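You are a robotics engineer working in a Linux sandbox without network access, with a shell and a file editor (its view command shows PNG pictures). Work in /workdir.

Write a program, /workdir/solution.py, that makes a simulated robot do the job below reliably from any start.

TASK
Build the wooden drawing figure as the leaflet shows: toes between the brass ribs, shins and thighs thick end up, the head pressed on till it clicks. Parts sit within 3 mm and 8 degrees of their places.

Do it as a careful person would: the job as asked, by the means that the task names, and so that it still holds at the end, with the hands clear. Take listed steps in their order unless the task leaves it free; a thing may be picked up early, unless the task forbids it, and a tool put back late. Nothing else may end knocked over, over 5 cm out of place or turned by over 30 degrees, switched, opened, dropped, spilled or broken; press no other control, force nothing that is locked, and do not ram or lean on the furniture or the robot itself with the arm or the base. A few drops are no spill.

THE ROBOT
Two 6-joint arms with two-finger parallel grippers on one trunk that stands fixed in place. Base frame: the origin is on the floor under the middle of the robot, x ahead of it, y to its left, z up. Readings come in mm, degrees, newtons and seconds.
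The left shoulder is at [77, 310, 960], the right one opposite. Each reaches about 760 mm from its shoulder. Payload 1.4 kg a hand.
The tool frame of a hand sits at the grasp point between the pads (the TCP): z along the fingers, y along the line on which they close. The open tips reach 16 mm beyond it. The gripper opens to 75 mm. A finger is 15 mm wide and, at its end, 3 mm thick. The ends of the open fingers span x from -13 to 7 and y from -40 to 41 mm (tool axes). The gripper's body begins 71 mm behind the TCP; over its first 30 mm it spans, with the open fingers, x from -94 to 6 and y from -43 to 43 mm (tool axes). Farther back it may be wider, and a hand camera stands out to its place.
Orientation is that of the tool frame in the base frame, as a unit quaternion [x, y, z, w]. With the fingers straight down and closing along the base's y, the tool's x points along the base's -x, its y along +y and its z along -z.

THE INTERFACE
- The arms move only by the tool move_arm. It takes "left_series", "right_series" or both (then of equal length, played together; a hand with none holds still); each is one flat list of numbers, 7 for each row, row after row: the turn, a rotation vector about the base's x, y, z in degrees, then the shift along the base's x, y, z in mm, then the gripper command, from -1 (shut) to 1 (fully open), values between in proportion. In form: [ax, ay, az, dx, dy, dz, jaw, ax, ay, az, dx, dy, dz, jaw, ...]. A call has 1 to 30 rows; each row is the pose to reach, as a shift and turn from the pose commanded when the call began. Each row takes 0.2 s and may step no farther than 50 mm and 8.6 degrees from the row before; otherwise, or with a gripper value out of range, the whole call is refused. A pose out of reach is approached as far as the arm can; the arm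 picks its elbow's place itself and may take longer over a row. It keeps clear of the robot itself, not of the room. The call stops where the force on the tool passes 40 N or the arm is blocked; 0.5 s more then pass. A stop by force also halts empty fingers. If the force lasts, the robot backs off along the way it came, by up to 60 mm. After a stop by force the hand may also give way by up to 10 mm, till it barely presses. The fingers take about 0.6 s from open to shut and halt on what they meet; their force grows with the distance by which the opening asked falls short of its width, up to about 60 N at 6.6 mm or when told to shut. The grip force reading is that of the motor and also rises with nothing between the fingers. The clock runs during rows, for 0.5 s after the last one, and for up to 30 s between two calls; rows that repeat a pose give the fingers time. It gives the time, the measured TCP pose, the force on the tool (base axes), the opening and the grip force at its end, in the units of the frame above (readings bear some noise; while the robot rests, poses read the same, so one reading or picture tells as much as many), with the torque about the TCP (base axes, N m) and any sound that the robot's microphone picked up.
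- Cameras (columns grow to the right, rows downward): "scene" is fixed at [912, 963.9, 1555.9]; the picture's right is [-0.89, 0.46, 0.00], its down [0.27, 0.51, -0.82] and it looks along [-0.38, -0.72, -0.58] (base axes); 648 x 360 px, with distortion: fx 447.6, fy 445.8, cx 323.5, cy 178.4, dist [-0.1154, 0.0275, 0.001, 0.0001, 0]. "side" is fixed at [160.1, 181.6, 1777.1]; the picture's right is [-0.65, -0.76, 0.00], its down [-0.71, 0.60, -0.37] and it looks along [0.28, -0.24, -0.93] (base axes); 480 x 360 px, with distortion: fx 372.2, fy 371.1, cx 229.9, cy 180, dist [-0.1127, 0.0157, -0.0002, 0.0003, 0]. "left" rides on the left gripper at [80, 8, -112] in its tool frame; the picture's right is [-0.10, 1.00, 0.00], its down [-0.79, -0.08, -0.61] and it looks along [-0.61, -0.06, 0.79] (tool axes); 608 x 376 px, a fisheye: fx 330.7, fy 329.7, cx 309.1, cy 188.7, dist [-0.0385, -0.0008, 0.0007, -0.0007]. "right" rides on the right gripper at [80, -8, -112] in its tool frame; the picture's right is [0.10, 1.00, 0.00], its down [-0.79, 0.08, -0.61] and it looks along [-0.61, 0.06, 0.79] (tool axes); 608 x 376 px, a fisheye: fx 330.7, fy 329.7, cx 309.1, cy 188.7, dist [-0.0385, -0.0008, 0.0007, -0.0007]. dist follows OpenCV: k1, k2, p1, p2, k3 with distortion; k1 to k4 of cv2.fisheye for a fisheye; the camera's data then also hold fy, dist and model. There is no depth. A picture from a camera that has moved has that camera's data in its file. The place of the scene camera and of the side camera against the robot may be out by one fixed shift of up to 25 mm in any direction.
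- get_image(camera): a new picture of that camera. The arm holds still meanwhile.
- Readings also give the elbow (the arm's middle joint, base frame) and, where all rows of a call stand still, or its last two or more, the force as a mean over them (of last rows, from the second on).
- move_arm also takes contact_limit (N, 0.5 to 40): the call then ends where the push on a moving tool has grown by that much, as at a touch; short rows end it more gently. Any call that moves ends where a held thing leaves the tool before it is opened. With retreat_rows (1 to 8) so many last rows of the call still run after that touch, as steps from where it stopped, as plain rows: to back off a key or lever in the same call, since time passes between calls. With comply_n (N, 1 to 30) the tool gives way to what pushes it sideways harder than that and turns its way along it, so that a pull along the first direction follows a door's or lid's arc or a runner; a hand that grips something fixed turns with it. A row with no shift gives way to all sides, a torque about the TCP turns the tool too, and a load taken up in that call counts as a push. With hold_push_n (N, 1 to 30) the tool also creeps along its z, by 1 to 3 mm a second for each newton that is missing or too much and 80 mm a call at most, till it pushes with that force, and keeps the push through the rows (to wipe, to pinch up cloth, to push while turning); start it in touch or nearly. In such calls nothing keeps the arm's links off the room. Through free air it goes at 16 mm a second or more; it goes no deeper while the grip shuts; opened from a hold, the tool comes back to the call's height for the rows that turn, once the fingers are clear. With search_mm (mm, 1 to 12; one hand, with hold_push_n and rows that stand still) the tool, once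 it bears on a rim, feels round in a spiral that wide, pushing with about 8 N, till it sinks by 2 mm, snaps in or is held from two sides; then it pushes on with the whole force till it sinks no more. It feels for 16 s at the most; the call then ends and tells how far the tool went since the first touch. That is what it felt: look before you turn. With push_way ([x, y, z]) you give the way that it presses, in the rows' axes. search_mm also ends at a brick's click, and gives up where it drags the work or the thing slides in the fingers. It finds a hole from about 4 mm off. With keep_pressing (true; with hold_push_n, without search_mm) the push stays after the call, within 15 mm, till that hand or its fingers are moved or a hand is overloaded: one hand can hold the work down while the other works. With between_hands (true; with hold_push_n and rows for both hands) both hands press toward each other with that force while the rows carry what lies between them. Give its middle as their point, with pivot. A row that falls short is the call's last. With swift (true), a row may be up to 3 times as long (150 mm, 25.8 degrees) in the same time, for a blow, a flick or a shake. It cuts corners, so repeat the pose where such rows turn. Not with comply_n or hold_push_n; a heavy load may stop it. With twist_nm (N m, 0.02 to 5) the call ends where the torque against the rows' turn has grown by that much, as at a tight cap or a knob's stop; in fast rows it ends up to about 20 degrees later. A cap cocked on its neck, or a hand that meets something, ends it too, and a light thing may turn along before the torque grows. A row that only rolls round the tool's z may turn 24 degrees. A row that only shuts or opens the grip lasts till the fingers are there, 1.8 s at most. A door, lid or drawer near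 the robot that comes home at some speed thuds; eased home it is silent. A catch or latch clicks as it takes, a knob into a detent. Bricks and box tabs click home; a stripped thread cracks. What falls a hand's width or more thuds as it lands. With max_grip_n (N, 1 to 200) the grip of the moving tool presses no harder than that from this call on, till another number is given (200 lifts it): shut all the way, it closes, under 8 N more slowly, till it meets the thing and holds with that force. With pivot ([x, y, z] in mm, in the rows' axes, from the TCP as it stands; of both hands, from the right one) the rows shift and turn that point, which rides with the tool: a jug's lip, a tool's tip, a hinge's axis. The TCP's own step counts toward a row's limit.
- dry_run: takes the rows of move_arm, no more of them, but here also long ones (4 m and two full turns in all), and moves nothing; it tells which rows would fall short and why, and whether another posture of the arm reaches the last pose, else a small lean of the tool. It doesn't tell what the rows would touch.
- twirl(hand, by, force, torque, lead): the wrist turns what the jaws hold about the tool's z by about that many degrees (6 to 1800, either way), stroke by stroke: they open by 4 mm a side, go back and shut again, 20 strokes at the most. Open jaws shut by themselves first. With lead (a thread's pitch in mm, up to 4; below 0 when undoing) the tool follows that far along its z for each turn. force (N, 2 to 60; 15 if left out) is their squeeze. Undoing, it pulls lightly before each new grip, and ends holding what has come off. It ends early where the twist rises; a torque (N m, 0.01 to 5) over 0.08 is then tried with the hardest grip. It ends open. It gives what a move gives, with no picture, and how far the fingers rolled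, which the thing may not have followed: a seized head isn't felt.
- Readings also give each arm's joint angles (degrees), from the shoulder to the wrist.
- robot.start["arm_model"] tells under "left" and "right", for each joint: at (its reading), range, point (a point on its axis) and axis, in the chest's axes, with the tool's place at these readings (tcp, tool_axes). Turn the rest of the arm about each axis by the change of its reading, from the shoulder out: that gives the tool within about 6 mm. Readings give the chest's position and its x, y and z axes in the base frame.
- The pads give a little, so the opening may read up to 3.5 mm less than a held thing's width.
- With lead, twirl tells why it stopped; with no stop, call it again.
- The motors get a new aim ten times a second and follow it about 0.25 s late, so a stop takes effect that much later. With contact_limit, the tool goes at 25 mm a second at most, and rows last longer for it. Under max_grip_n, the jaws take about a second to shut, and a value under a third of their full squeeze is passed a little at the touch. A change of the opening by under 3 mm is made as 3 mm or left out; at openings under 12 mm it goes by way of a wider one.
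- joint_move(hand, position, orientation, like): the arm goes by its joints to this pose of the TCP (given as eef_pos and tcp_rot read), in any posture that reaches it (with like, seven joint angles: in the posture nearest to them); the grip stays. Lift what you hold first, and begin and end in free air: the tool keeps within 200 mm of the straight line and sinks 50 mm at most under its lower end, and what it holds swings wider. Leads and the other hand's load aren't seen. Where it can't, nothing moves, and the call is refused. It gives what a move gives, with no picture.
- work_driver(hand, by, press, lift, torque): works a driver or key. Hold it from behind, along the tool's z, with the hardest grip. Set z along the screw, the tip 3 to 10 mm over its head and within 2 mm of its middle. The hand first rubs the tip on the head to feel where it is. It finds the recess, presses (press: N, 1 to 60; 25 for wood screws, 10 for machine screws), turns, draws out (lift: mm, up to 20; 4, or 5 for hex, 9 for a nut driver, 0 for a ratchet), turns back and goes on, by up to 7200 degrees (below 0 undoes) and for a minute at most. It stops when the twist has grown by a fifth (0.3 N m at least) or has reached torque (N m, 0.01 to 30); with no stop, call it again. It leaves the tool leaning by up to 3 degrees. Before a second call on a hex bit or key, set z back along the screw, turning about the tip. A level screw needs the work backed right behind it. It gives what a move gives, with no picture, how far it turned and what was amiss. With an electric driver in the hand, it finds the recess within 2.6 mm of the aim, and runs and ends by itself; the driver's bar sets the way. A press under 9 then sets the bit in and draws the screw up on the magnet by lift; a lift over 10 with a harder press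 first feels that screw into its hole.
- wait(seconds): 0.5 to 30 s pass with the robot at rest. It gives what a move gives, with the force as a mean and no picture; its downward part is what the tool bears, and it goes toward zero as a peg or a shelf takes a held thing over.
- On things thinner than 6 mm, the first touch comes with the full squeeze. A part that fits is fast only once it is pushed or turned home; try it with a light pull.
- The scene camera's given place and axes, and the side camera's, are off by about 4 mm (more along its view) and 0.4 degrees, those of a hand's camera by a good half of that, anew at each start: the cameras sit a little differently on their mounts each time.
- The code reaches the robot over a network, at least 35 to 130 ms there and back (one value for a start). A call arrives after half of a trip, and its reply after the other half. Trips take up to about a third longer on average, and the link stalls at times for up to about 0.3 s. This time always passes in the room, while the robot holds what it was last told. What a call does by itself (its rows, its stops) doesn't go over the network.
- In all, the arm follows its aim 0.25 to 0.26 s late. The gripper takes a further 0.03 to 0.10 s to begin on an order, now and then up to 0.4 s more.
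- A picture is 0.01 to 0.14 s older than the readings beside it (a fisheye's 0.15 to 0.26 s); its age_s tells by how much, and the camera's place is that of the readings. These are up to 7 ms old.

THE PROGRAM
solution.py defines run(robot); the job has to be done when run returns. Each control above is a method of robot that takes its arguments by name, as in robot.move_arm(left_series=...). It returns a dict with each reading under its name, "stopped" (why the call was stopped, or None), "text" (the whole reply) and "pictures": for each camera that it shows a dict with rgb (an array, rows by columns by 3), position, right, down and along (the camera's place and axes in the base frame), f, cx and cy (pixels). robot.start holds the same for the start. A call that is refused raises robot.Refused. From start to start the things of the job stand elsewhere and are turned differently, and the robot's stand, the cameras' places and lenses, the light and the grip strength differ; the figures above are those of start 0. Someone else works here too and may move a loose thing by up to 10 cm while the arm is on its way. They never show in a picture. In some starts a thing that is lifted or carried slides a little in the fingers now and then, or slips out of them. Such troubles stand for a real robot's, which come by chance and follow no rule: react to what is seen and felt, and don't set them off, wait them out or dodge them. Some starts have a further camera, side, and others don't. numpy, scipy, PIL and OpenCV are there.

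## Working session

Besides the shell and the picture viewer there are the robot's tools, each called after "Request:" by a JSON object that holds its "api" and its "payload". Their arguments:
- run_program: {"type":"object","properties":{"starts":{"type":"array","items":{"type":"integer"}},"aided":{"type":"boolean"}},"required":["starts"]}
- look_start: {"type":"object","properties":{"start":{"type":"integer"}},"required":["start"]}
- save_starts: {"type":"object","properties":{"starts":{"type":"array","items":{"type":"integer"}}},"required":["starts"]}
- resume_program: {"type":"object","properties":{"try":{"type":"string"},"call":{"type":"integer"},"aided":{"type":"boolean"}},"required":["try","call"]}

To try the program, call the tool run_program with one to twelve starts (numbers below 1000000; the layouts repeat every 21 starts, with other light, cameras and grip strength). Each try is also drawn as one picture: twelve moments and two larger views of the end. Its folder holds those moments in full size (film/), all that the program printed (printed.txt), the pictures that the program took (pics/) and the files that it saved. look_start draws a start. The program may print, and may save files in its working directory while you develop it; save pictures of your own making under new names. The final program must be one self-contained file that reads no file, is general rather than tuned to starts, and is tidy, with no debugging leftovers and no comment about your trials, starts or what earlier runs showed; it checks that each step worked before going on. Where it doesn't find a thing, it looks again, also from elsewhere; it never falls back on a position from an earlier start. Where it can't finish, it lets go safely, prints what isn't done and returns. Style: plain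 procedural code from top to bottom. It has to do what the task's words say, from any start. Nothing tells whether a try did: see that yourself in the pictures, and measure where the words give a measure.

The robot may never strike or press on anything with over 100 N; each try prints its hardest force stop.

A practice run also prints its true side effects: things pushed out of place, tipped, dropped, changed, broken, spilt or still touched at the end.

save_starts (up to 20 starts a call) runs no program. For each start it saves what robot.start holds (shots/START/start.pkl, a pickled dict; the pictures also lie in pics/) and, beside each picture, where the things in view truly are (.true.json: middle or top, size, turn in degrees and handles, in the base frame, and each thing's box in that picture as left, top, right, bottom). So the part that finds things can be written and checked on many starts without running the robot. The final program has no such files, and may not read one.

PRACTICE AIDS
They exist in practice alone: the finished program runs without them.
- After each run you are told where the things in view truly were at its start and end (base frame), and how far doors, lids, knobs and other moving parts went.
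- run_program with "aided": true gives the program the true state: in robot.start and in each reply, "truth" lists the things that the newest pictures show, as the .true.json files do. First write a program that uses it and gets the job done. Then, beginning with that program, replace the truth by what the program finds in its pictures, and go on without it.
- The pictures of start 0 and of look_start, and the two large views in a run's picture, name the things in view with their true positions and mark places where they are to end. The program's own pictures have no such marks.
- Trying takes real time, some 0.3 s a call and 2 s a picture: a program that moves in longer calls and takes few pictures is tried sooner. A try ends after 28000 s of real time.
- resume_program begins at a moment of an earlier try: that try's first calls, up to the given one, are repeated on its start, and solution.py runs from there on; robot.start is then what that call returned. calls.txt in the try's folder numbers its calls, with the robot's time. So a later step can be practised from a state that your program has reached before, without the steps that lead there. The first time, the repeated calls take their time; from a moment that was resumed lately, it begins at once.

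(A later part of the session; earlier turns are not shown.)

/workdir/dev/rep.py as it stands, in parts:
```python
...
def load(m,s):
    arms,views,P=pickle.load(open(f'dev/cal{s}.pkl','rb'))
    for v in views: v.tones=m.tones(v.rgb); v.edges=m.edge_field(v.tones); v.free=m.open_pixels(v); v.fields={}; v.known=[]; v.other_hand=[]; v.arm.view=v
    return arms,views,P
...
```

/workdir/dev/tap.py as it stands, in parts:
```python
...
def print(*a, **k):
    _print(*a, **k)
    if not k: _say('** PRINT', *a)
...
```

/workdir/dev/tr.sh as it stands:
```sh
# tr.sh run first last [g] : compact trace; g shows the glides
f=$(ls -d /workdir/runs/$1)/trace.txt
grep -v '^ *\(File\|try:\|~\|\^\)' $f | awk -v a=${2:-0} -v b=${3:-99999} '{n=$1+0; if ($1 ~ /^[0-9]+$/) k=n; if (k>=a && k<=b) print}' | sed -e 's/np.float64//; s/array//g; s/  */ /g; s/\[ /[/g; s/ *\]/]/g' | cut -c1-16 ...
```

```bash
cd /workdir; cat src/d_parts.py src/e_fit.py src/f_find.py
```

```text
# ---------------------------------------------------------------- the kit's shapes; origins at the bottom of the bore, z along it

def bores(*heights, radius=2.8, xs=(0,)):
    return [(x, z, radius) for z in heights for x in xs]


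def limb(*rings):
    """A round piece whose rings (z, x of the middle, radii) need not share an axis."""
    return np.vstack([lathe((z, *radii), at=(x, 0, 0), sides=12) for z, x, *radii in rings])


FORMS = {
    "foot": shape([lathe((0, 9), (11.8, 8.5), (15.5, 7.1)),
                   np.vstack([box((-8, 8), [-4], (0, 12.8)), box((-8.8, 8.8), [-27], (0, 8.8)), box((-4.9, 4.9), [-36.3], (0, 5.3))])], bores(0, 15.5)),
    "shin": shape([lathe((0, 5.8), (15, 7.5), (30.6, 8.7), (41, 8.0))], bores(0, 41)),
    "ball": shape([bead(9, 12.8)], bores(0, 12.8), step=1.5),
    "thigh": shape([lathe((0, 7.8), (20, 11.1), (39, 13.2), (54, 11.7))], bores(0, 54)),
    "pelvis": shape([lathe((0, 28.5, 13), (6.7, 31.3, 14.8), (17.7, 29.2, 13.2), (27.6, 21.3, 9.1), sides=24), pin(0, 2.4, 27, 102)], bores(0, xs=(-18, 18))),
    "waist": shape([bead(13, 16)], bores(0, 16, radius=3.8)),
    "chest": shape([lathe((0, 17.2, 10.6), (16.8, 25.8, 14.8), (29, 28, 16.2), (40.7, 26.8, 15.4), (48.2, 15.3, 8.6), sides=24), lathe((48, 6.1), (58, 6.1)),
                    box((-45.2, 45.2), (-6.4, 6.4), (25.1, 29.7)), pin(-41, 2.4, 29, 46.8), pin(41, 2.4, 29, 46.8)], bores(0, 58, radius=3.6)),
    "arm": shape([bead(10.8, 14.7), limb((10.5, 14.8, 4.9), (4.6, 14.9, 8.4), (-8.5, 17.6, 8.1), (-45, 25.2, 5.8)), bead(6, 10, at=(25.4, 0, -55)),
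                  limb((-54, 25.4, 5.5), (-60, 25.5, 6.6), (-82.3, 26.5, 3.8)), limb((-82, 26.5, 3), (-95, 26.6, 3.2, 7), (-103, 26.3, 1.2, 3.1))], bores(14.7, radius=3.6)),
    "head": shape([lathe((0, 7.2), (5, 10.4), (12, 12.5), (20, 13.4), (27, 12.2), (32, 10.2), (36, 4))], bores(0, radius=3.8)),
    "stand": shape([lathe((0, 64.8), (14.7, 64.8), (17.5, 62.3), sides=48)] + [lathe((17, 1.6), (172, 1.6), (175, 0.4), at=(x, 0, 0), sides=6) for x in (-18, 18)]
                   + [box((x - 1, x + 1), (-29, -16), (17, 20)) for x in (-28.8, -6.6, 6.6, 28.8)], step=3),
    "holder": shape([box((-7.7, 7.7), (-7.7, 7.7), (0, 109)), box((-24, 24), (-7.2, 7.2), (108.4, 117))], step=3),
    "mat": shape([box((-125, 125), (-110, 110), (0, 9))], step=6),
    "peg": shape([lathe((0, 1.6), (10, 1.6), sides=6)]),
    "leaflet": shape([box((-92, 92), (-210, 210), (0, 3)), np.vstack([box((-92, -89), (-210, 210), [0]), box((47, 50), (-210, 210), [262])])]
                     + [np.vstack([box((-89, 81), (y - 1.5, y + 1.5), [2]), box([14], (y - 1.5, y + 1.5), [197])]) for y in (-125, 125)], step=8),
}
ON_RACK = [spin("z", yaw) @ pose((20, 0, 117)) @ spin("y", 4) for yaw in (0, 180)]
RACKS = ("holder", "half rack", "rack")  # with no, one and two arms on it
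FORMS |= {RACKS[n]: shape(FORMS["holder"].pieces + [carry(T, piece) for T in ON_RACK[:n] for piece in FORMS["arm"].pieces], step=3) for n in (1, 2)}
FORMS["ribs"] = shape(FORMS["stand"].pieces[3:])
ROUND = ("shin", "ball", "thigh", "waist", "head")
UPRIGHT, OVER = (0, 0, 0), (180, 0, 0)
RESTS = {"foot": [UPRIGHT, (0, 90, 0), (0, -90, 0), (30, 0, 0), (-30, 0, 0)], "shin": [UPRIGHT, (86, 0, 0), OVER], "ball": [UPRIGHT, (90, 0, 0)],
         "thigh": [UPRIGHT, (83, 0, 0), OVER], "pelvis": [UPRIGHT, (97, 0, 0)], "waist": [UPRIGHT, (45, 0, 0), (90, 0, 0)], "chest": [UPRIGHT, (88, 0, 0)],
         "arm": [(90, 0, 0), (-90, 0, 0)], "head": [UPRIGHT, (86, 0, 0)], **{kind: [UPRIGHT] for kind in RACKS}}


def seats(kind, base, height, top, *places):
    """A step of the leaflet: the part, what it goes on, its poses there, and how far the rod or pin stands above them."""
    return [SimpleNamespace(kind=kind, base=base, T=raised(T, height), lift=top - height) for T in places or [np.eye(4)]]


RODS, SHOULDERS = pose([(-18, 0, 0), (18, 0, 0)]), spin("z", [0, 180]) @ pose((41, 0, 0))
STEPS = [seats("foot", "stand", 17.5, 175, *RODS), seats("shin", "stand", 33, 175, *RODS), seats("ball", "stand", 74, 175, *RODS),
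         seats("thigh", "stand", 86.8, 175, *RODS), seats("ball", "stand", 140.8, 175, *RODS), seats("pelvis", "stand", 153.6, 175),
         seats("waist", "pelvis", 27.6, 102), seats("chest", "pelvis", 43.6, 102), seats("arm", "chest", 29.7, 46.8, *SHOULDERS),
         seats("head", "chest", 58, 58)]
HOVER, RISE, SLACK = 14, 40, 12  # mm: above a rod's tip, above a hold, and between the open fingers and a part
KIT = [seat.kind for step in STEPS for seat in step]
BASES = ("pelvis", "chest")


def thing(kind, T):
    return SimpleNamespace(kind=kind, form=FORMS[kind], T=T, margin=0.3, views=None, seat=None, lay=None, rise=RISE, moves=0)


def middle(item):
    return carry(item.T, item.form.middle)


def levelled(T, point):
    """The pose, turned about a point till its z is up."""
    return turned_about(point, unit(np.cross(T[:3, 2], UP)) * angle(T[:3, 2], UP)) @ T


def base_of(world, seat):
    return next(item for item in [world.stand] + world.built if item.kind == seat.base)


def seat_pose(world, seat):
    """The pose of a part in its seat, straight below the tip of what it goes on."""
    tip = base_of(world, seat).T @ raised(seat.T, seat.lift)
    return raised(levelled(tip, tip[:3, 3]), -seat.lift)


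def open_seats(world):
    """The empty seats of the first step that isn't done."""
    empty = [[seat for seat in step if all(item.seat is not seat for item in world.built)] for step in STEPS]
    return next(filter(None, empty), [])


def in_hands(world):
    return [arm.held for arm in world.arms if arm.held]


def without_item(items, item):
    return [other for other in items if other is not item]


# ---------------------------------------------------------------- finding poses in pictures

def as_things(solids, margin=0.3):
    return [SimpleNamespace(form=form, T=T, margin=margin) for form, T in solids]


def outline_of(group, view, others):
    """The edge samples that a view shows of some things, past its own hand, each other and the others."""
    scene = list({id(item): item for item in [*group, *others, *view.other_hand, *as_things(hand_solids(view.hand, view.width), 1)]}.values())
    parts = [outline(item.form, item.T, view, [(other.form, other.T, other.margin) for other in scene if other is not item]) for item in group]
    return [np.concatenate(column) for column in zip(*parts)]


def edge_rates(group, view, others):
    """The group's outline in a view, how its shifts and turns move that outline, and the weight of each sample."""
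    points, pixels, normals, lengths = outline_of(group, view, others)
    rates = pixel_rates(view, points, normals)
    return points, pixels, normals, np.c_[rates, np.radians(np.cross(points - middle(group[0]), rates))], lengths / (1.5 + (rates ** 2).sum(1))


def match_when_shifted(group, view, others, shifts):
    """How well the group's outline fits a view for each of many small shifts; the largest count a little less."""
    points, pixels, normals, _, weights = edge_rates(group, view, others)
    moved = pixels + np.tensordot(shifts, project(view, points + np.eye(3)[:, None]) - pixels, 1)
    return edge_match(blurred(view.edges, 1), moved, normals) @ weights * (1 - 0.1 * (norm(shifts) / shifts.max()) ** 2)


def aligned(view, group, others, reach):
    """A copy of the view, shifted across its line of sight by up to reach mm so that the group fits it best."""
    shifts = lattice(*[np.arange(-reach, reach + 0.1, 0.5)] * 2) @ np.linalg.svd([middle(group[0]) - view.T[:3, 3]])[2][1:]
    back = pose(-shifts[match_when_shifted(group, view, others, shifts).argmax()])
    return SimpleNamespace(**vars(view) | {"T": back @ view.T, "hand": back @ view.hand})


def shift_to_fit(group, views, others, reach):
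    """Shifts the group by up to reach mm to where it fits all the views best."""
    shifts = lattice(*[np.linspace(-reach, reach, 15)] * 3)
    shift = shifts[sum(match_when_shifted(group, view, others, shifts) for view in views).argmax()]
    for item in group:
        item.T = pose(shift) @ item.T


def fit(groups, views, others=(), doubt=((5, 5, 5, 20, 20, 20),), drift=(0.3,), spreads=(2.5, 2, 1.5, 1, 1, 0.8), axes=np.eye(3)):
    """Moves rigid groups of things till their edges lie on those of the pictures, and gives the views as corrected. doubt: for each group, how far
    it may be off (mm along and degrees about the base's axes, or the given axes for the first one); drift: how far each view's place may be off."""
    prior = np.diag(np.r_[np.broadcast_to(doubt, (len(groups), 6)), np.outer(np.broadcast_to(drift, len(views)), (1, 1, 1, 0.12, 0.12, 0.12))].ravel() ** -2.0)
    prior[:6, :6] = np.kron(np.eye(2), axes) @ prior[:6, :6] @ np.kron(np.eye(2), axes.T)
    x, views, others = np.zeros(len(prior)), [SimpleNamespace(**vars(view)) for view in views], sum(groups, list(others))
    for spread in spreads:
        normal, pull = prior.copy(), -prior @ x
        for k, group in enumerate(groups):
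            for v, view in enumerate(views, len(groups)):
                points, pixels, normals, rates, weights = edge_rates(group, view, others)
                if len(points) > 4:
                    offsets, trust = nearest_edges(view, pixels, normals, spread)
                    rates = np.c_[rates, -rates[:, :3], -np.radians(np.cross(points - view.T[:3, 3], rates[:, :3]))]
                    own = np.r_[6 * k:6 * k + 6, 6 * v:6 * v + 6]
                    normal[np.ix_(own, own)] += rates.T * (weights * trust) @ rates
                    pull[own] += rates.T * (weights * trust) @ offsets
        change = np.linalg.solve(normal, pull)
        x += change
        for group, step in zip(groups, change.reshape(-1, 6)):
            move = turned_about(middle(group[0]), step[3:], step[:3])
            for item in group:
                item.T = move @ item.T
        for view, step in zip(views, change.reshape(-1, 6)[len(groups):]):
            view.T, view.hand = turned_about(view.T[:3, 3], step[3:], step[:3]) @ np.array([view.T, view.hand])
    return views


def agreement(group, views, others):
    """How well the views bear out a group's outline, from 0 to 1."""
    matched, length = 0, 10
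    for view in views:
        _, pixels, normals, lengths = outline_of(group, view, others)
        matched += np.max([edge_match(view.edges, pixels + k * normals, normals) for k in (-1, 0, 1)], 0) @ lengths
        length += lengths.sum()
    return matched / length


LOOKS = (spin("z", 137.508 * np.arange(200)) @ spin("y", np.degrees(np.arccos(np.linspace(-0.995, 0.995, 200)))))[:, :3, 2]


@cache
def silhouettes(kind):
    """For each direction of view: evenly spread samples of the outline, as points, directions and the length that each stands for."""
    form, rows = FORMS[kind], []
    count = int(np.clip(form.radius, 20, 64))
    for look in LOOKS:
        chosen = edges_seen(form, form.middle + 400 * look)
        way = np.cumsum(norm(np.cross(form.along[chosen], look)))
        chosen = chosen[np.searchsorted(way, (np.arange(count) + 0.5) / count * way[-1])]
        rows.append(np.c_[form.points[chosen], unit(form.along[chosen]) * way[-1] / count])
    return np.float32(rows)


def clues(view, blur):
    """For each pixel, in thousandths: its edge, blurred, whether it counts, and its brightness."""
    if blur not in view.fields:
        counts = view.free.copy()
        for item in view.other_hand:
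            for piece in item.form.pieces:
                cv2.fillConvexPoly(counts, cv2.convexHull(np.int32(project(view, carry(item.T, piece)))), 0)
        for item in view.known:
            _, pixels, normals, lengths = outline(item.form, item.T, view)
            half = normals[:, ::-1] * (1, -1) * lengths[:, None] / 2
            cv2.polylines(counts, np.int32(np.stack([pixels - half, pixels + half], 1) + 0.5), False, 0, 2)
        edges = blurred(view.edges * counts[..., None], blur) * (1 + 0.64 * blur ** 2) ** 0.5
        view.fields[blur] = np.int16(1000 * np.dstack([edges, counts, view.tones[..., 0]]))
    return view.fields[blur]


def evidence(kind, poses, views, blur):
    """For each pose: the length of outline, in pixels, that the views confirm, less a price for each pixel that they should. Dark bores add to it."""
    total, form, undo = 0, FORMS[kind], inv(poses)
    for view in views:
        eyes, local = carry(undo, view.T[:3, 3]), np.float32(inv(view.T) @ poses)
        rows = silhouettes(kind)[((eyes - form.middle) @ LOOKS.T).argmax(1)]
        points = rows[..., :3] @ np.swapaxes(local[:, :3, :3], 1, 2) + local[:, None, :3, 3]
        pixels = through_lens(view, points)
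        dx, dy = np.moveaxis(through_lens(view, points + rows[..., 3:] @ np.swapaxes(local[:, :3, :3], 1, 2)) - pixels, -1, 0)
        a, b, counts, _ = np.moveaxis(sample(clues(view, blur), pixels) * np.float32(0.001), -1, 0)
        length = np.hypot(dx, dy) + 1e-6
        total = total + ((a * (dy * dy - dx * dx) - 2 * b * dx * dy) / length - 0.2 * counts * length).sum(1)
        for x, z, radius in form.holes:
            facing = np.maximum(unit(eyes - (x, 0, z))[:, 2] * (1 if z else -1) - 0.2, 0)
            around = sample(clues(view, blur), through_lens(view, carry(local, lathe((z, 0), (z, radius + 2.2), at=(x, 0, 0), sides=5)[4:]))) / 1000
            darker = np.clip((around[:, 1:, 3].mean(1) - around[:, 1:, 3].std(1) - around[:, 0, 3]) / 0.15, -1, 1)
            total += 4 * radius * view.f[0] / norm(eyes) * facing * darker * around[..., 2].min(1)
    return total


def without(views, items):
    """Copies of the views in which the outlines of these things don't count."""
    return [SimpleNamespace(**vars(view) | {"known": items, "fields": {}}) for view in views]


def search(kind, poses, views, shift, turn, keep=4):
    """A random search with shrinking steps (mm, degrees) for the best pose. The poses to begin with come in groups; the best of a few groups are tried."""
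    def moved(steps):
        return turned_about(carry(poses, FORMS[kind].middle), steps[..., 3:], steps[..., :3]) @ poses

    dice, poses = np.random.default_rng(0), poses.reshape(len(poses), -1, 4, 4)
    scores = evidence(kind, poses.reshape(-1, 4, 4), views, 2).reshape(len(poses), -1)
    poses = poses[np.arange(len(poses)), scores.argmax(1)][np.argsort(-scores.max(1))[:keep]]
    for size, blur in ((1, 2), (0.8, 2), (0.6, 1.3), (0.5, 1.3), (0.4, 1.3), (0.3, 0.8), (0.2, 0.8), (0.15, 0.8)):
        steps = size * dice.normal(size=(48, len(poses), 6)) * np.r_[np.broadcast_to(shift, 3), np.broadcast_to(turn, 3)]
        scores = evidence(kind, moved(steps).reshape(-1, 4, 4), views, blur).reshape(48, -1)
        poses = moved(np.take_along_axis(steps, np.argsort(-scores, 0)[:5, :, None], 0).mean(0))
    return poses[evidence(kind, poses, views, 0.8).argmax()]


# ---------------------------------------------------------------- finding everything on the table

def table_grid(step):
    return np.dstack(np.meshgrid(np.arange(170, 1000, step), np.arange(-850, 851, step), indexing="ij")).astype(float)


def mosaic(views, step, height, picture):
    """A map of the table: the mean over the views of picture(view, the cells' pixels), near views counting more."""
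    grid, total, weights = table_grid(step), 0, 0.1
    points = np.dstack([grid, np.broadcast_to(height, grid.shape[:2])])
    for view in views:
        local = np.float32(carry(inv(view.T), points))
        pixels = through_lens(view, local)
        weight = (cv2.erode(sample(view.free, pixels), np.ones((3, 3))) * (300 / norm(local)) ** 2)[..., None]
        total, weights = total + weight * np.atleast_3d(picture(view, pixels)), weights + weight
    return np.float32(total / weights)


def flat_edges(views, step, height):
    return mosaic(views, step, height, lambda view, pixels: edge_field(sample(view.tones, pixels)))


def peaks(heights, apart, count):
    """Row and column of a map's highest peaks."""
    found = np.argwhere(heights == ndimage.maximum_filter(heights, apart))
    return found[np.argsort(-heights[tuple(found.T)])[:count]]


def footprints(kind, edges, height, yaws):
    """Poses on the table in which a big thing's lowest edges best fit the table's map of edges (4 mm a cell)."""
    form, scores = FORMS[kind], []
    low = (form.points[:, 2] == 0) & (np.abs(form.points[:, :2] / form.corners[:, :2].max(0)) > 0.7).any(1)
    reach = int(form.radius / 4) + 3
    for T in spin("z", yaws):
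        kernel, along = np.zeros((2 * reach + 1,) * 2, complex), carry(T, form.along[low]) @ (1, 1j, 0)
        np.add.at(kernel, tuple(np.round(carry(T, form.points[low])[:, :2].T / 4).astype(int) + reach), np.conj(along) ** 2 / np.abs(along))
        scores.append(blurred(cv2.filter2D(edges[..., 0], -1, kernel.real) + cv2.filter2D(edges[..., 1], -1, kernel.imag), 1))
    best = tuple(peaks(np.max(scores, 0), 7, 100).T)
    return pose(np.c_[table_grid(4)[best], np.full(len(best[0]), height)]) @ spin("z", yaws[np.argmax(scores, 0)[best]])


def find_pair(kind, poses, views):
    """The two things of a kind, from poses near which they may stand."""
    views, found = without(views, []), []
    for _ in range(2):
        item = thing(kind, search(kind, poses, views, 5, (0.4, 0.4, 1.5), keep=2))
        fit([[item]], views, doubt=(10, 10, 10, 1.5, 1.5, 5), drift=3, spreads=(5, 3, 2, 1.5, 1))
        poses = poses[norm(poses[:, :2, 3] - item.T[:2, 3]) > 1.3 * item.form.radius]
        found.append(item)
    return found


def level(arms, views):
    """Finds the mats and moves each shoulder so that its camera sees them level and in the same places. Gives the mats."""
    height = max(np.arange(660, 830, 5), key=lambda z: (flat_edges(views, 10, z) ** 2).sum())
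    mats = find_pair("mat", footprints("mat", flat_edges(views, 4, height), height - 8, np.arange(0, 180, 3))[:15], views)
    flat = [thing("mat", pose((*mat.T[:2, 3], mats[0].T[2, 3])) @ spin("z", heading_of(mat.T))) for mat in mats]
    for arm in arms:
        own, seen = [view for view in views if view.arm is arm], [thing("mat", mat.T) for mat in mats]
        fit([[mat] for mat in seen], own, doubt=(10, 10, 10, 1, 1, 1), spreads=(6, 4, 3, 2, 1.5, 1, 1))
        here, there = [np.vstack([carry(mat.T, mat.form.corners) for mat in pair]) for pair in (seen, flat)]
        turn = Rotation.align_vectors(there - there.mean(0), here - here.mean(0))[0].as_rotvec(degrees=True)
        change = turned_about(here.mean(0), turn, there.mean(0) - here.mean(0))
        arm.base = change @ arm.base
        for view in own:
            view.T, view.hand = change @ view.T, change @ view.hand
    return flat


def find_leaflets(world, views):
    poses = footprints("leaflet", flat_edges(views, 4, world.table), world.table, np.arange(-45, 46, 3))
    poses = poses[poses[:, 0, 3] > min(mat.T[0, 3] for mat in world.mats) + 100]
    return find_pair("leaflet", np.vstack([poses, poses @ spin("z", 180)]), views)


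def find_stand(world, views):
    """Finds the stand; what is on it goes along."""
    views, poses = without(views, []), footprints("stand", flat_edges(views, 4, world.table + 12), world.table, np.zeros(1))[:6]
    poses = (poses[:, None] @ spin("z", np.arange(0, 180, 6))).reshape(-1, 4, 4)
    stand = thing("stand", search("stand", poses, views, 3, (0.3, 0.3, 4)))
    fit([[stand]], views, doubt=(5, 5, 5, 0.5, 0.5, 5), drift=0.7)
    either = stand.T @ spin("z", [0, 180])
    feet = sum(evidence("foot", either @ item.seat.T, views, 0.8) for item in world.built[:2])
    stand.T = either[(evidence("ribs", either, views, 0.8) + feet).argmax()]
    for item in world.built + [item for item in world.loose if item.seat]:
        item.T = stand.T @ inv(world.stand.T) @ item.T
    world.stand = stand


def surface(world, places):
    """The height of the table, the mat or the stand's plate under each place."""
    points = np.insert(places[..., :2], 2, world.table + 4, -1)
    on_mat = np.any([distance_to(mat.form, carry(inv(mat.T), points)) < 0 for mat in world.mats], 0)
    return world.table + np.where(norm((points - world.stand.T[:3, 3])[..., :2]) < 63, 17.5, 9 * on_mat)


def standing_out(world, views):
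    """A map, 2 mm a cell, of where something small differs from its surroundings."""
    def contrast(view, pixels):
        return sample(np.clip(norm(view.tones - tones(cv2.medianBlur(view.rgb, 51))) / 0.25 - 0.2, 0, 1), pixels)

    grid = table_grid(2)
    marks, out = mosaic(views, 2, surface(world, grid) + 6, contrast)[..., 0], norm(grid - world.stand.T[:2, 3])
    for leaflet in world.leaflets:
        marks[distance_to(leaflet.form, (grid - leaflet.T[:2, 3]) @ leaflet.T[:2, :3] * (1, 1, 0) + UP) < 3] = 0
    return marks * ((out > 68) | (out < 58) & (world.setbacks > 0))


def disc(cells):
    return cv2.getStructuringElement(cv2.MORPH_ELLIPSE, (cells, cells))


def blobs(world, size):
    marks = cv2.morphologyEx(world.marks, cv2.MORPH_OPEN, disc(7))
    spots = table_grid(2)[tuple(peaks(blurred(marks, size / 2) - 0.6 * blurred(marks, 1.5 * size) - (marks < 0.2), 7, 300).T)]
    spots = spots[spots[:, 0] < max(leaflet.T[0, 3] for leaflet in world.leaflets)][:50]
    return np.c_[spots, surface(world, spots)]


def best_views(views, point, count):
    """The views that show a point largest."""
    ranked = sorted(views, key=lambda view: norm(view.T[:3, 3] - point))
    return [view for view in ranked if sample(view.free, project(view, point + 10 * np.eye(3))).all()][:count]


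@cache
def lying(kind):
    """Poses of a part with its lowest point at the height 0 and its middle above the origin."""
    form = FORMS[kind]
    turns = np.vstack([spin("z", np.arange(0, 360, 18) if any(tilt) or kind not in ROUND else [0]) @ pose(turn=tilt) for tilt in RESTS[kind]])
    return pose(np.c_[-carry(turns, form.middle)[:, :2], -carry(turns, form.corners)[..., 2].min(1)]) @ turns


def overlap(a, b):
    """How deep two things seem to be in each other."""
    return -min(distance_to(p.form, carry(inv(p.T) @ q.T, np.vstack([q.form.cloud, q.form.middle]))).min() for p, q in ((a, b), (b, a)))


def lowest(item):
    return carry(item.T, item.form.corners)[:, 2].min()


def resting(world, kind, place, steps):
    """Poses in which a part may rest at these steps from a place, grouped by how it is turned."""
    levels = np.unique(surface(world, place[:2] + lattice((-12, 12), (-12, 12))))
    places = lattice(place[0] + steps, place[1] + steps, levels)
    return pose(places) @ lying(kind)[:, None]


def find_parts(world, views, kinds, known):
    """Tries each kind of part at each blob and where such a part was before, and keeps the best fits that don't overlap."""
    views, candidates, found = without(views, world.mats + known), [], []
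    for kind in sorted(set(kinds)):
        size, steps = (10, np.arange(-12, 13, 6)) if kind in BASES else (10, np.arange(-5, 6, 5)) if kind in ("foot", "arm") else (5, np.arange(-3, 4, 3))
        before = [item for item in world.loose if item.kind == kind] + (world.fixed if kind in RACKS else [])
        spots = [(item.T[:3, 3], item.T @ spin("z", [[0], [180]])) for item in before] + [(spot, resting(world, kind, spot, steps)) for spot in blobs(world, size)]
        spots = [(poses, near, 3 + sum(view.f[0] / norm(view.T[:3, 3] - spot) for view in near)) for spot, poses in spots if len(near := best_views(views, spot, 8)) > 3]
        rough = [evidence(kind, poses.reshape(-1, 4, 4), near[:5], 2).max() / scale for poses, near, scale in spots]
        for k in np.argsort(rough)[::-1][:6 + 5 * kinds.count(kind)]:
            poses, near, scale = spots[k]
            item = thing(kind, search(kind, poses, near, 2, 2 if kind in RACKS else 9, keep=6))
            if world.table - 5 < lowest(item) < max(surface(world, middle(item)), world.table + 9) + 5:
                doubts = sum(other.kind == kind and norm(middle(other) - middle(item)) < 12 for other in world.refuted)
                candidates.append((evidence(kind, item.T[None], near, 0.8)[0] / scale * 0.5 ** doubts, item))
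    for score, item in sorted(candidates, key=lambda entry: -entry[0]):
        item.score = score
        if score > 0 and all(overlap(item, other) < 2.5 for other in found + known):
            found.append(item)
    return found


def take_stock(world, views):
    """Finds the stand, the rack and the parts that are still on the table."""
    find_stand(world, views[len(views) // 2:])
    world.marks, stuck = standing_out(world, views), [item for item in world.loose if item.seat]
    placed = [item.kind for item in world.built + stuck + in_hands(world)]
    kinds = [kind for kind in set(KIT) for _ in range(KIT.count(kind) - placed.count(kind))]
    found = find_parts(world, views, kinds + list(RACKS[:kinds.count("arm") + 1]), world.leaflets + [world.stand] + world.built + stuck)
    racks = [item for item in found if item.kind in RACKS][:1]
    world.fixed = [thing("holder", rack.T) for rack in racks] or world.fixed
    found = [thing("arm", rack.T @ T) for rack in racks for T in ON_RACK[:RACKS.index(rack.kind)]] + found
    world.loose = stuck + [item for kind in sorted(set(kinds)) for item in [item for item in found if item.kind == kind][:kinds.count(kind)]]
```

```bash
cd /workdir; sh dev/tr.sh 029_start5 868 960 g; echo; grep -n "advance\|take \|PRINT\|!!\|recover\|STOCK\|set_down" runs/029_start7/trace.txt | tail -n 60 | cut -c1-200; ls runs/029_start5 | tail -n 40 | tr '\n' ' '
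```

```text
 868 fit_figure pelvis conf 0.42 [448.9 -59.9 882.5] tilt 0.0 hd 98.2 [41, 40] 
 868 check_seat chest conf 0.56 [448.9 -59.1 925.1] tilt 0.3 hd 97.0 [58, 50] 
 868 SEAT chest
 868 == advance arm 2
 875 examine arm conf 0.54 [546.7 -363.4 852.1] tilt 3.9 hd -87.7 [54, 52] 
 875 take arm right pitch 51>48 w 21.6 stop 0 cost 3.1 seat [451.5 -106.7 969.]
 879 take arm conf 0.58 [546.9 -363.6 852.1] tilt 3.9 hd -88.2 [58] 
     | 878 [0.6 -0.5 1.9] | 874 [-1. 0.5 -4.1] | 870 [1.2 -0.3 0.8] | 865 [0.5 -0.3 3.] | 905 [-0.8 0.3 -1.4]
 885 width 19.6
 885 thread arm right pitch 48 stop 0
 896 fit_figure chest conf 0.50 [448.3 -58.5 925.3] tilt 0.2 hd 97.0 [51, 47, 50] 
 896 fit_hold arm conf 0.52 [453.2 -100.5 988.] tilt 3.0 hd -83.9 [49, 58, 45] [219. 220.]
 896 in hand [-0.5 -0. -0.6] [1.2 -2.5 -1.] off [-0.2 -0.9 15.7] [1.9 -2.3 -1.]
     | 996 [-0.5 -0.2 8.2] | 992 [-0.4 -0.1 -0.6] | 988 [0.2 0. -1.1] | 982 [0.7 0.4 2.9] | 976 [-0.2 -0.5 -0.3]
 912 fit_figure chest conf 0.51 [449. -59.5 925.7] tilt 1.3 hd 95.5 [48, 50, 52] 
 912 fit_hold arm conf 0.50 [454. -100.3 961.] tilt 1.2 hd -85.7 [45, 49, 55] [206. 206.]
 912 in hand [0.7 -0.3 0.3] [2.3 0.4 1.2] off [0.5 0.5 -11.4] [-0.9 -0.8 -1.8]
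     | 970 [-0.4 0.8 -0.4] | 1000 [-0.7 -0.2 -3.6]
 922 fit_figure chest conf 0.52 [448.6 -58.9 925.3] tilt 0.4 hd 95.0 [51, 53] 
 922 check_seat arm conf 0.36 [452.8 -100.1 956.1] tilt 5.2 hd -63.6 [23, 53] 
 928 fit_figure chest conf 0.56 [449.1 -59.1 925.3] tilt 0.6 hd 95.1 [53, 53, 59, 57] 
 928 check_seat arm conf 0.54 [452.7 -99.9 956.6] tilt 5.0 hd -84.0 [55, 51] 
 928 SEAT arm
 928 == advance arm 1
 934 examine arm conf 0.54 [544.2 -326.3 851.7] tilt 4.0 hd 90.6 [54, 53] 
 934 take arm right pitch 27>30 w 21.6 stop 0 cost 3.6 seat [443.8 -23.4 971.4]
 938 take arm conf 0.46 [544.3 -325.7 851.1] tilt 3.9 hd 89.6 [46] 
     | 879 [-0. 0.9 2.1] | 875 [1. 0.8 -0.3] | 871 [0.3 -0.1 1.5] | 866 [0.2 -0.5 0.2] | 906 [-3.6 -0.4 -14.6]
 944 width 19.8
 944 thread arm right pitch 30 stop 0
 945 !! None heard: thud
 956 fit_figure chest conf 0.23 [449.4 -58.3 925.1] tilt 1.2 hd 94.7 [12, 33, 25] 
 956 ** PRINT Setback: the stand isn't where it was
 956 == recover
 | 1002 [-0.9 1.5 0.7]

281: 565  take thigh left pitch 60>60 w 26.4 stop 0 cost 0.4 seat [531.8   2.7 848.9]
282: 570   take thigh conf 0.73 [455.1 251.  729.5] tilt 0.0 hd -6.6 [73] 
312: 617 == advance thigh 1
314: 623  take thigh left pitch 60>60 w 26.4 stop 0 cost 0.5 seat [544.6 -29.1 849.4]
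315: 627   take thigh conf 0.80 [591.7 189.2 729.6] tilt 0.0 hd -1.3 [80] 
341: 670 == advance ball 2
343: 678  take ball left pitch 42>42 w 18 stop 4 cost 3.1 seat [529.9   4.2 879. ]
344: 682   take ball conf 0.57 [403.8  39.1 720.6] tilt 0.0 hd 1.2 [57] 
384: 738 == advance ball 1
386: 744  take ball left pitch 48>48 w 18 stop 4 cost 3.4 seat [541.2 -26.1 878.7]
387: 748   take ball conf 0.59 [385.8 304.5 720.9] tilt 0.0 hd -0.2 [59] 
414: 795 == advance pelvis 1
419: 819  take pelvis right pitch 54>54 w 4.8 stop 0 cost 1.0 seat [536.4 -18.1 932.3]
420: 823   take pelvis conf 0.62 [ 540.4 -300.6  730.2] tilt 0.0 hd 40.5 [62] 
444: 863 == advance waist 1
445: 863  take waist right pitch 48>48 w 26 stop 8 cost 2.1 seat [533.6 -21.4 921.2]
446: 867   take waist conf 0.65 [ 383.4 -213.4  720.7] tilt 0.0 hd 9.2 [65] 
476: 914 == advance chest 1
477: 914  take chest left pitch 60>60 w 32.4 stop 0 cost 1.0 seat [538.5 -11.5 951.4]
478: 921   take chest conf 0.63 [ 501.3 -202.5  730.2] tilt 0.1 hd 164.8 [63] 
512: 973 == advance arm 2
514: 979  take arm right pitch 74>72 w 12.9 stop 0 cost 6.2 seat [512.7  46.8 917.9]
515: 983   take arm conf 0.50 [ 600.3 -297.8  848.2] tilt 4.2 hd 96.0 [50] 
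526: 993    !! stopped in row 23 (right hand): the held thing left the tool; the commanded pose is now the measured one heard: thud, thud, thud, thud / stopped in row 23 (right hand): the held thing l
527: 993 ** PRINT Setback: the right arm was stopped
528: 993 == recover
529: 994    !! None heard: thud, thud, thud, thud
530:1084   STOCK 27 [542.6 -15.7 720.5] -107 [('arm', 378, 159, 9), ('arm', 502, -160, 8), ('head', 658, 142, 1)]
531:1084 == advance arm 2
533:1090 ** PRINT Setback: the arm isn't where it was
534:1090 == recover
535:1181   STOCK 28 [542.3 -16.2 720.7] -108 [('arm', 671, 369, 15), ('arm', 413, 278, 14)]
536:1181 == advance arm 2
538:1187 ** PRINT Setback: the arm isn't where it was
539:1187 == recover
540:1275   STOCK 27 [541.2 -20.4 721.8] 133 [('arm', 386, 51, 10), ('arm', 394, 188, 9), ('head', 529, -45, 5)]
541:1275 == advance arm 2
543:1281 ** PRINT Setback: the arm isn't where it was
544:1281 == recover
545:1369   STOCK 27 [541.8 -16.4 721.2] -107 [('arm', 671, 359, 14), ('arm', 547, -655, 0), ('head', 506, -154, 4)]
546:1369 == advance arm 2
548:1375 ** PRINT Setback: the arm isn't where it was
549:1375 == recover
550:1466   STOCK 28 [542.2 -16.2 721.6] 160 [('arm', 671, 356, 6), ('head', 506, -154, 4)]
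551:1466 == advance arm 2
553:1472 ** PRINT Setback: the arm isn't where it was
554:1472 == recover
555:1554   STOCK 25 [542.3 -16.5 721.1] -106 [('arm', 674, 374, 10), ('arm', 503, -160, 6), ('head', 267, 812, 0)]
556:1554 == advance arm 2
558:1560 ** PRINT Setback: the arm isn't where it was
559:1560 == recover
560:1651   STOCK 28 [541.9 -15.8 720.2] 165 [('arm', 501, -161, 7), ('head', 673, 370, 6)]
561:1651 == advance arm 2
563:1657 ** PRINT Setback: the arm isn't where it was
564:1657 == recover
565:1748   STOCK 28 [541.8 -16.3 721.1] 160 [('arm', 502, -161, 2), ('head', 674, 368, 5)]
566:1748 == advance arm 2
568:1754 ** PRINT Setback: the arm isn't where it was
569:1755 ** PRINT Not done: arm, arm, head not in place.
571:1755 real 1679 cpu 195 {'photograph': 12, 'search': 60, 'fit': 8, 'take_stock': 85, 'first_look': 37, 'route': 37, 'look': 43, 'agreement': 1, 'plan_move': 13, 'glide': 2, 'take': 5, 'set_down': 1
v0819_check_seat_waist.jpg v0825_take_chest.jpg v0842_fit_hold_chest.jpg v0856_fit_hold_chest.jpg v0868_check_seat_chest.jpg v0875_examine_arm.jpg v0879_take_arm.jpg v0896_fit_hold_arm.jpg v0912_fit_hold_arm.jpg v0922_check_seat_arm.jpg v0928_check_seat_arm.jpg v0934_examine_arm.jpg v0938_take_arm.jpg v0956_fit_figure_chest.jpg v1117_fit_figure_chest.jpg v1287_fit_figure_chest.jpg w0088.pkl w0148.pkl w0204.pkl w0266.pkl w0324.pkl w0384.pkl w0426.pkl w0468.pkl w0522.pkl w0579.pkl w0637.pkl w0694.pkl w0768.pkl w0818.pkl w0867.pkl w0927.pkl w1029.pkl w1031.pkl w1105.pkl w1196.pkl w1198.pkl w1275.pkl w1369.pkl w1371.pkl 
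```

View /workdir/runs/029_start5/film.png

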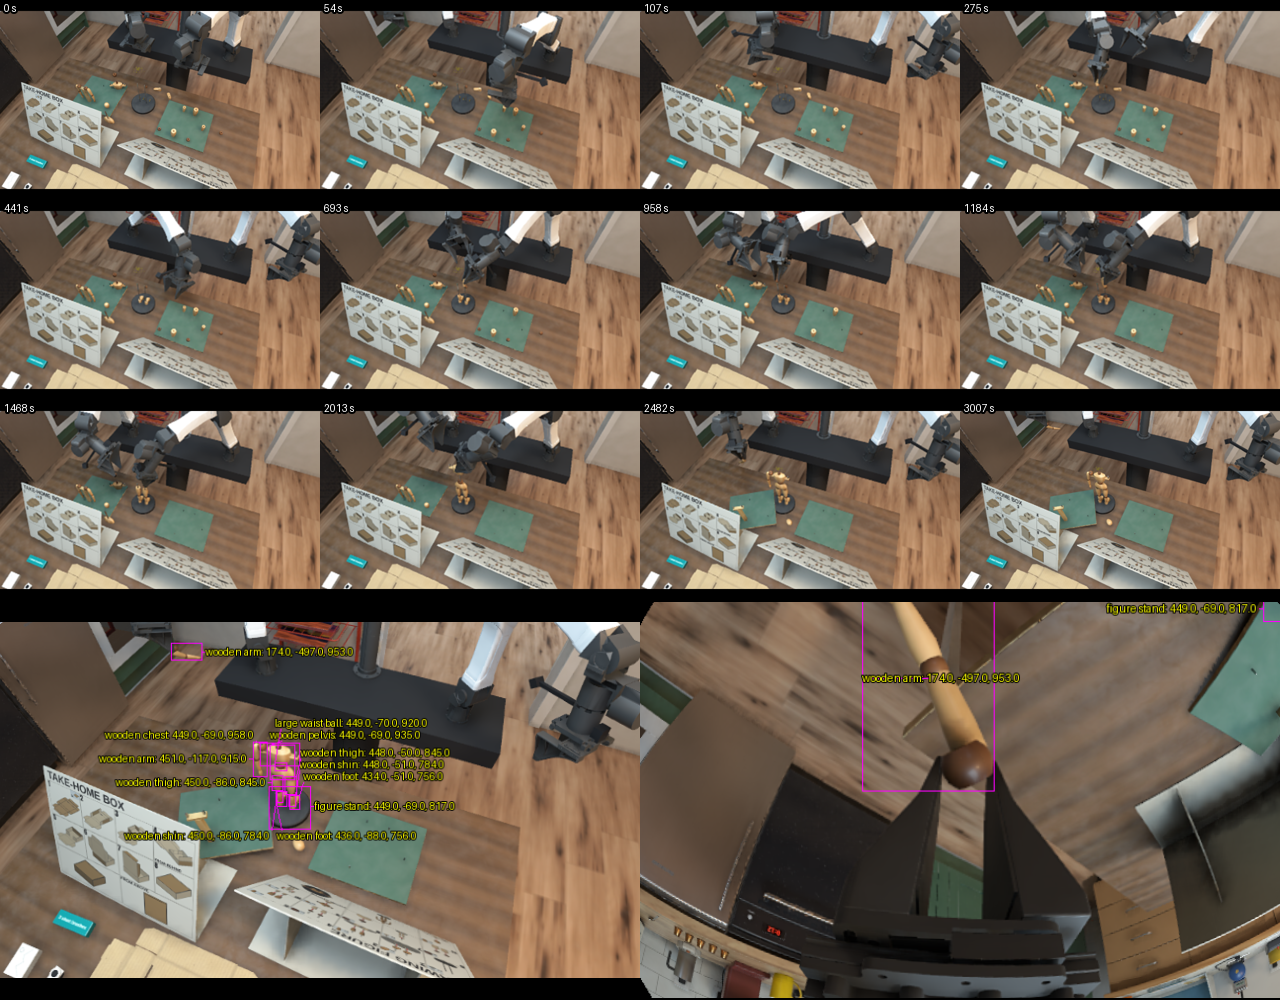

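```bash
cd /workdir; sh dev/tr.sh 029_start7 973 1000 g; python3 - <<'E'
import pickle,numpy as np
np.set_printoptions(precision=1,suppress=True,linewidth=200)
for run,a,b in (('029_start5',878,887),('029_start5',937,947),('029_start7',982,995)):
    L=pickle.load(open(f'runs/{run}/log.pkl','rb'))
    print(run)
    for i in range(a,b):
        n,k,r=L[i]
        if n=='move_arm': print(i,len(k.get('right_series',[]))//7,np.array(r['right_eef_pos']),np.array(r['right_force']),np.array(r['right_ft_torque'])*10,r['right_width'],r['right_finger_force'],r.get('heard'))
        else: print(i,n)
E
```

```text
 973 fit_figure pelvis conf 0.51 [540.8 -16.7 876.6] tilt 1.3 hd 105.4 [48, 54] 
 973 check_seat chest conf 0.54 [540.7 -16.5 920.4] tilt 0.5 hd 106.6 [57, 51] 
 973 SEAT chest
 973 == advance arm 2
 979 examine arm conf 0.55 [600.2 -297.8 848.2] tilt 4.2 hd 95.8 [53, 57] 
 979 take arm right pitch 74>72 w 12.9 stop 0 cost 6.2 seat [512.7 46.8 917.9]
 983 take arm conf 0.50 [600.3 -297.8 848.2] tilt 4.2 hd 96.0 [50] 
     | 817 [0. -0.4 0.9] | 816 [-1.6 1.5 -2.1] | 815 [1.6 0.8 1.5] | 817 [-1.4 0.4 -1.5] | 816 [1.2 0.2 1.] | 815 [0.2 -0.1 0.1] | 814 [0.5 0.9 -0.2] | 854 [-14.3 -1.6 -30.]
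 992 width 12.3
 992 thread arm right pitch 72 stop 0
 993 !! stopped in row 23 (right hand): the held thing left the tool; the commanded pose is now the measured one heard: thud, thud, thud, thud / stopped in row 23 (r
 993 ** PRINT Setback: the right arm was stopped
 993 == recover
 994 !! None heard: thud, thud, thud, thud
029_start5
878 get_image
879 11 [ 539.7 -377.1  881.1] [-0.3 -0.6  2.2] [-0.4  1.4 -0.2] 34.0 0.0 None
880 6 [ 538.1 -376.   871.3] [-1.5  1.8  1.1] [-0.1  0.4  0.1] 34.0 0.0 None
881 4 [ 540.4 -375.2  871.7] [ 4.  -3.6 -1.1] [0.8 0.1 0.3] 34.0 0.1 None
882 6 [ 539.7 -375.2  869. ] [-0.1 -0.9  2. ] [0.2 0.  0.3] 34.0 0.1 None
883 7 [ 539.4 -374.8  866.9] [ 0.2 -0.2  1.4] [-0.4  0.6  0.4] 19.8 40.7 None
884 9 [ 538.9 -374.5  904.6] [ 0.8 -0.5 -2.7] [-0.1 -0.6  0.1] 19.6 40.7 None
885 27 [ 454.2 -116.5  997.3] [5.3 0.6 1.8] [-0.5  0.5  0. ] 19.6 40.4 None
886 wait
029_start5
937 get_image
938 11 [ 539.3 -333.   880.5] [-1.2 -0.3  1.3] [-0.5  0.8  0.1] 33.8 0.1 None
939 6 [ 540.2 -333.6  874.1] [ 0.2 -0.2  2.7] [ 0.4  0.5 -0.4] 33.8 0.2 None
940 5 [ 539.5 -334.5  871.9] [ 6.  -2.4  0.9] [ 0.9  0.2 -0.1] 33.8 0.0 None
941 6 [ 539.2 -336.4  865.7] [-0.6 -0.1  1.6] [-0.6  1.2 -0.1] 33.8 0.1 None
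942 7 [ 539.1 -336.   864.3] [-3.5  1.2  1.4] [-0.7  0.7 -0.2] 19.8 40.3 None
943 9 [ 535.6 -336.4  891.3] [-4.5  0.5 -4.7] [-0.2 -0.9 -0.4] 19.8 40.1 None
944 22 [452.2 -47.7 992.5] [ 2.1 -1.2  0.7] [0.  0.2 0.5] 19.8 40.3 thud
945 wait
946 get_image
029_start7
982 get_image
983 10 [ 587.2 -276.7  827.4] [-3.2  1.   2.7] [ 0.5 -0.5 -0.5] 24.3 0.0 None
984 5 [ 589.1 -276.3  823.4] [-3.8  0.1  2.1] [ 0.6 -0.6 -0.9] 24.3 0.0 None
985 6 [ 595.9 -278.7  826. ] [-3.7 -0.3  1.4] [ 0.1 -0.9 -0.4] 24.3 0.1 None
986 9 [ 585.8 -275.9  825. ] [-3.2 -0.8  2.7] [-0.1 -0.2 -0.6] 24.3 0.1 None
987 5 [ 591.9 -277.7  826.5] [-3.3  0.7  1.8] [ 0.  -0.9 -0.6] 24.3 0.1 None
988 5 [ 594.5 -279.5  824.6] [-4.1 -0.1  1.8] [ 0.1 -0.4 -0.4] 24.3 0.1 None
989 5 [ 599.2 -280.5  823.1] [-2.6  0.4  2.3] [ 0.3 -0.9 -0.5] 24.3 0.1 None
990 7 [ 598.9 -281.2  822.8] [-2.8  1.3  1.6] [ 0.  -1.4 -0.1] 12.3 41.0 None
991 9 [ 584.7 -282.5  832.8] [-1.   0.2 -7.6] [ 0.7 -1.6  0.1] 12.3 40.6 None
992 27 [528.9  84.2 982.1] [-2.4 -2.8  0. ] [-0.2 -0.2 -0.3] 0.0 23.7 thud, thud, thud, thud
993 wait
994 wait
```

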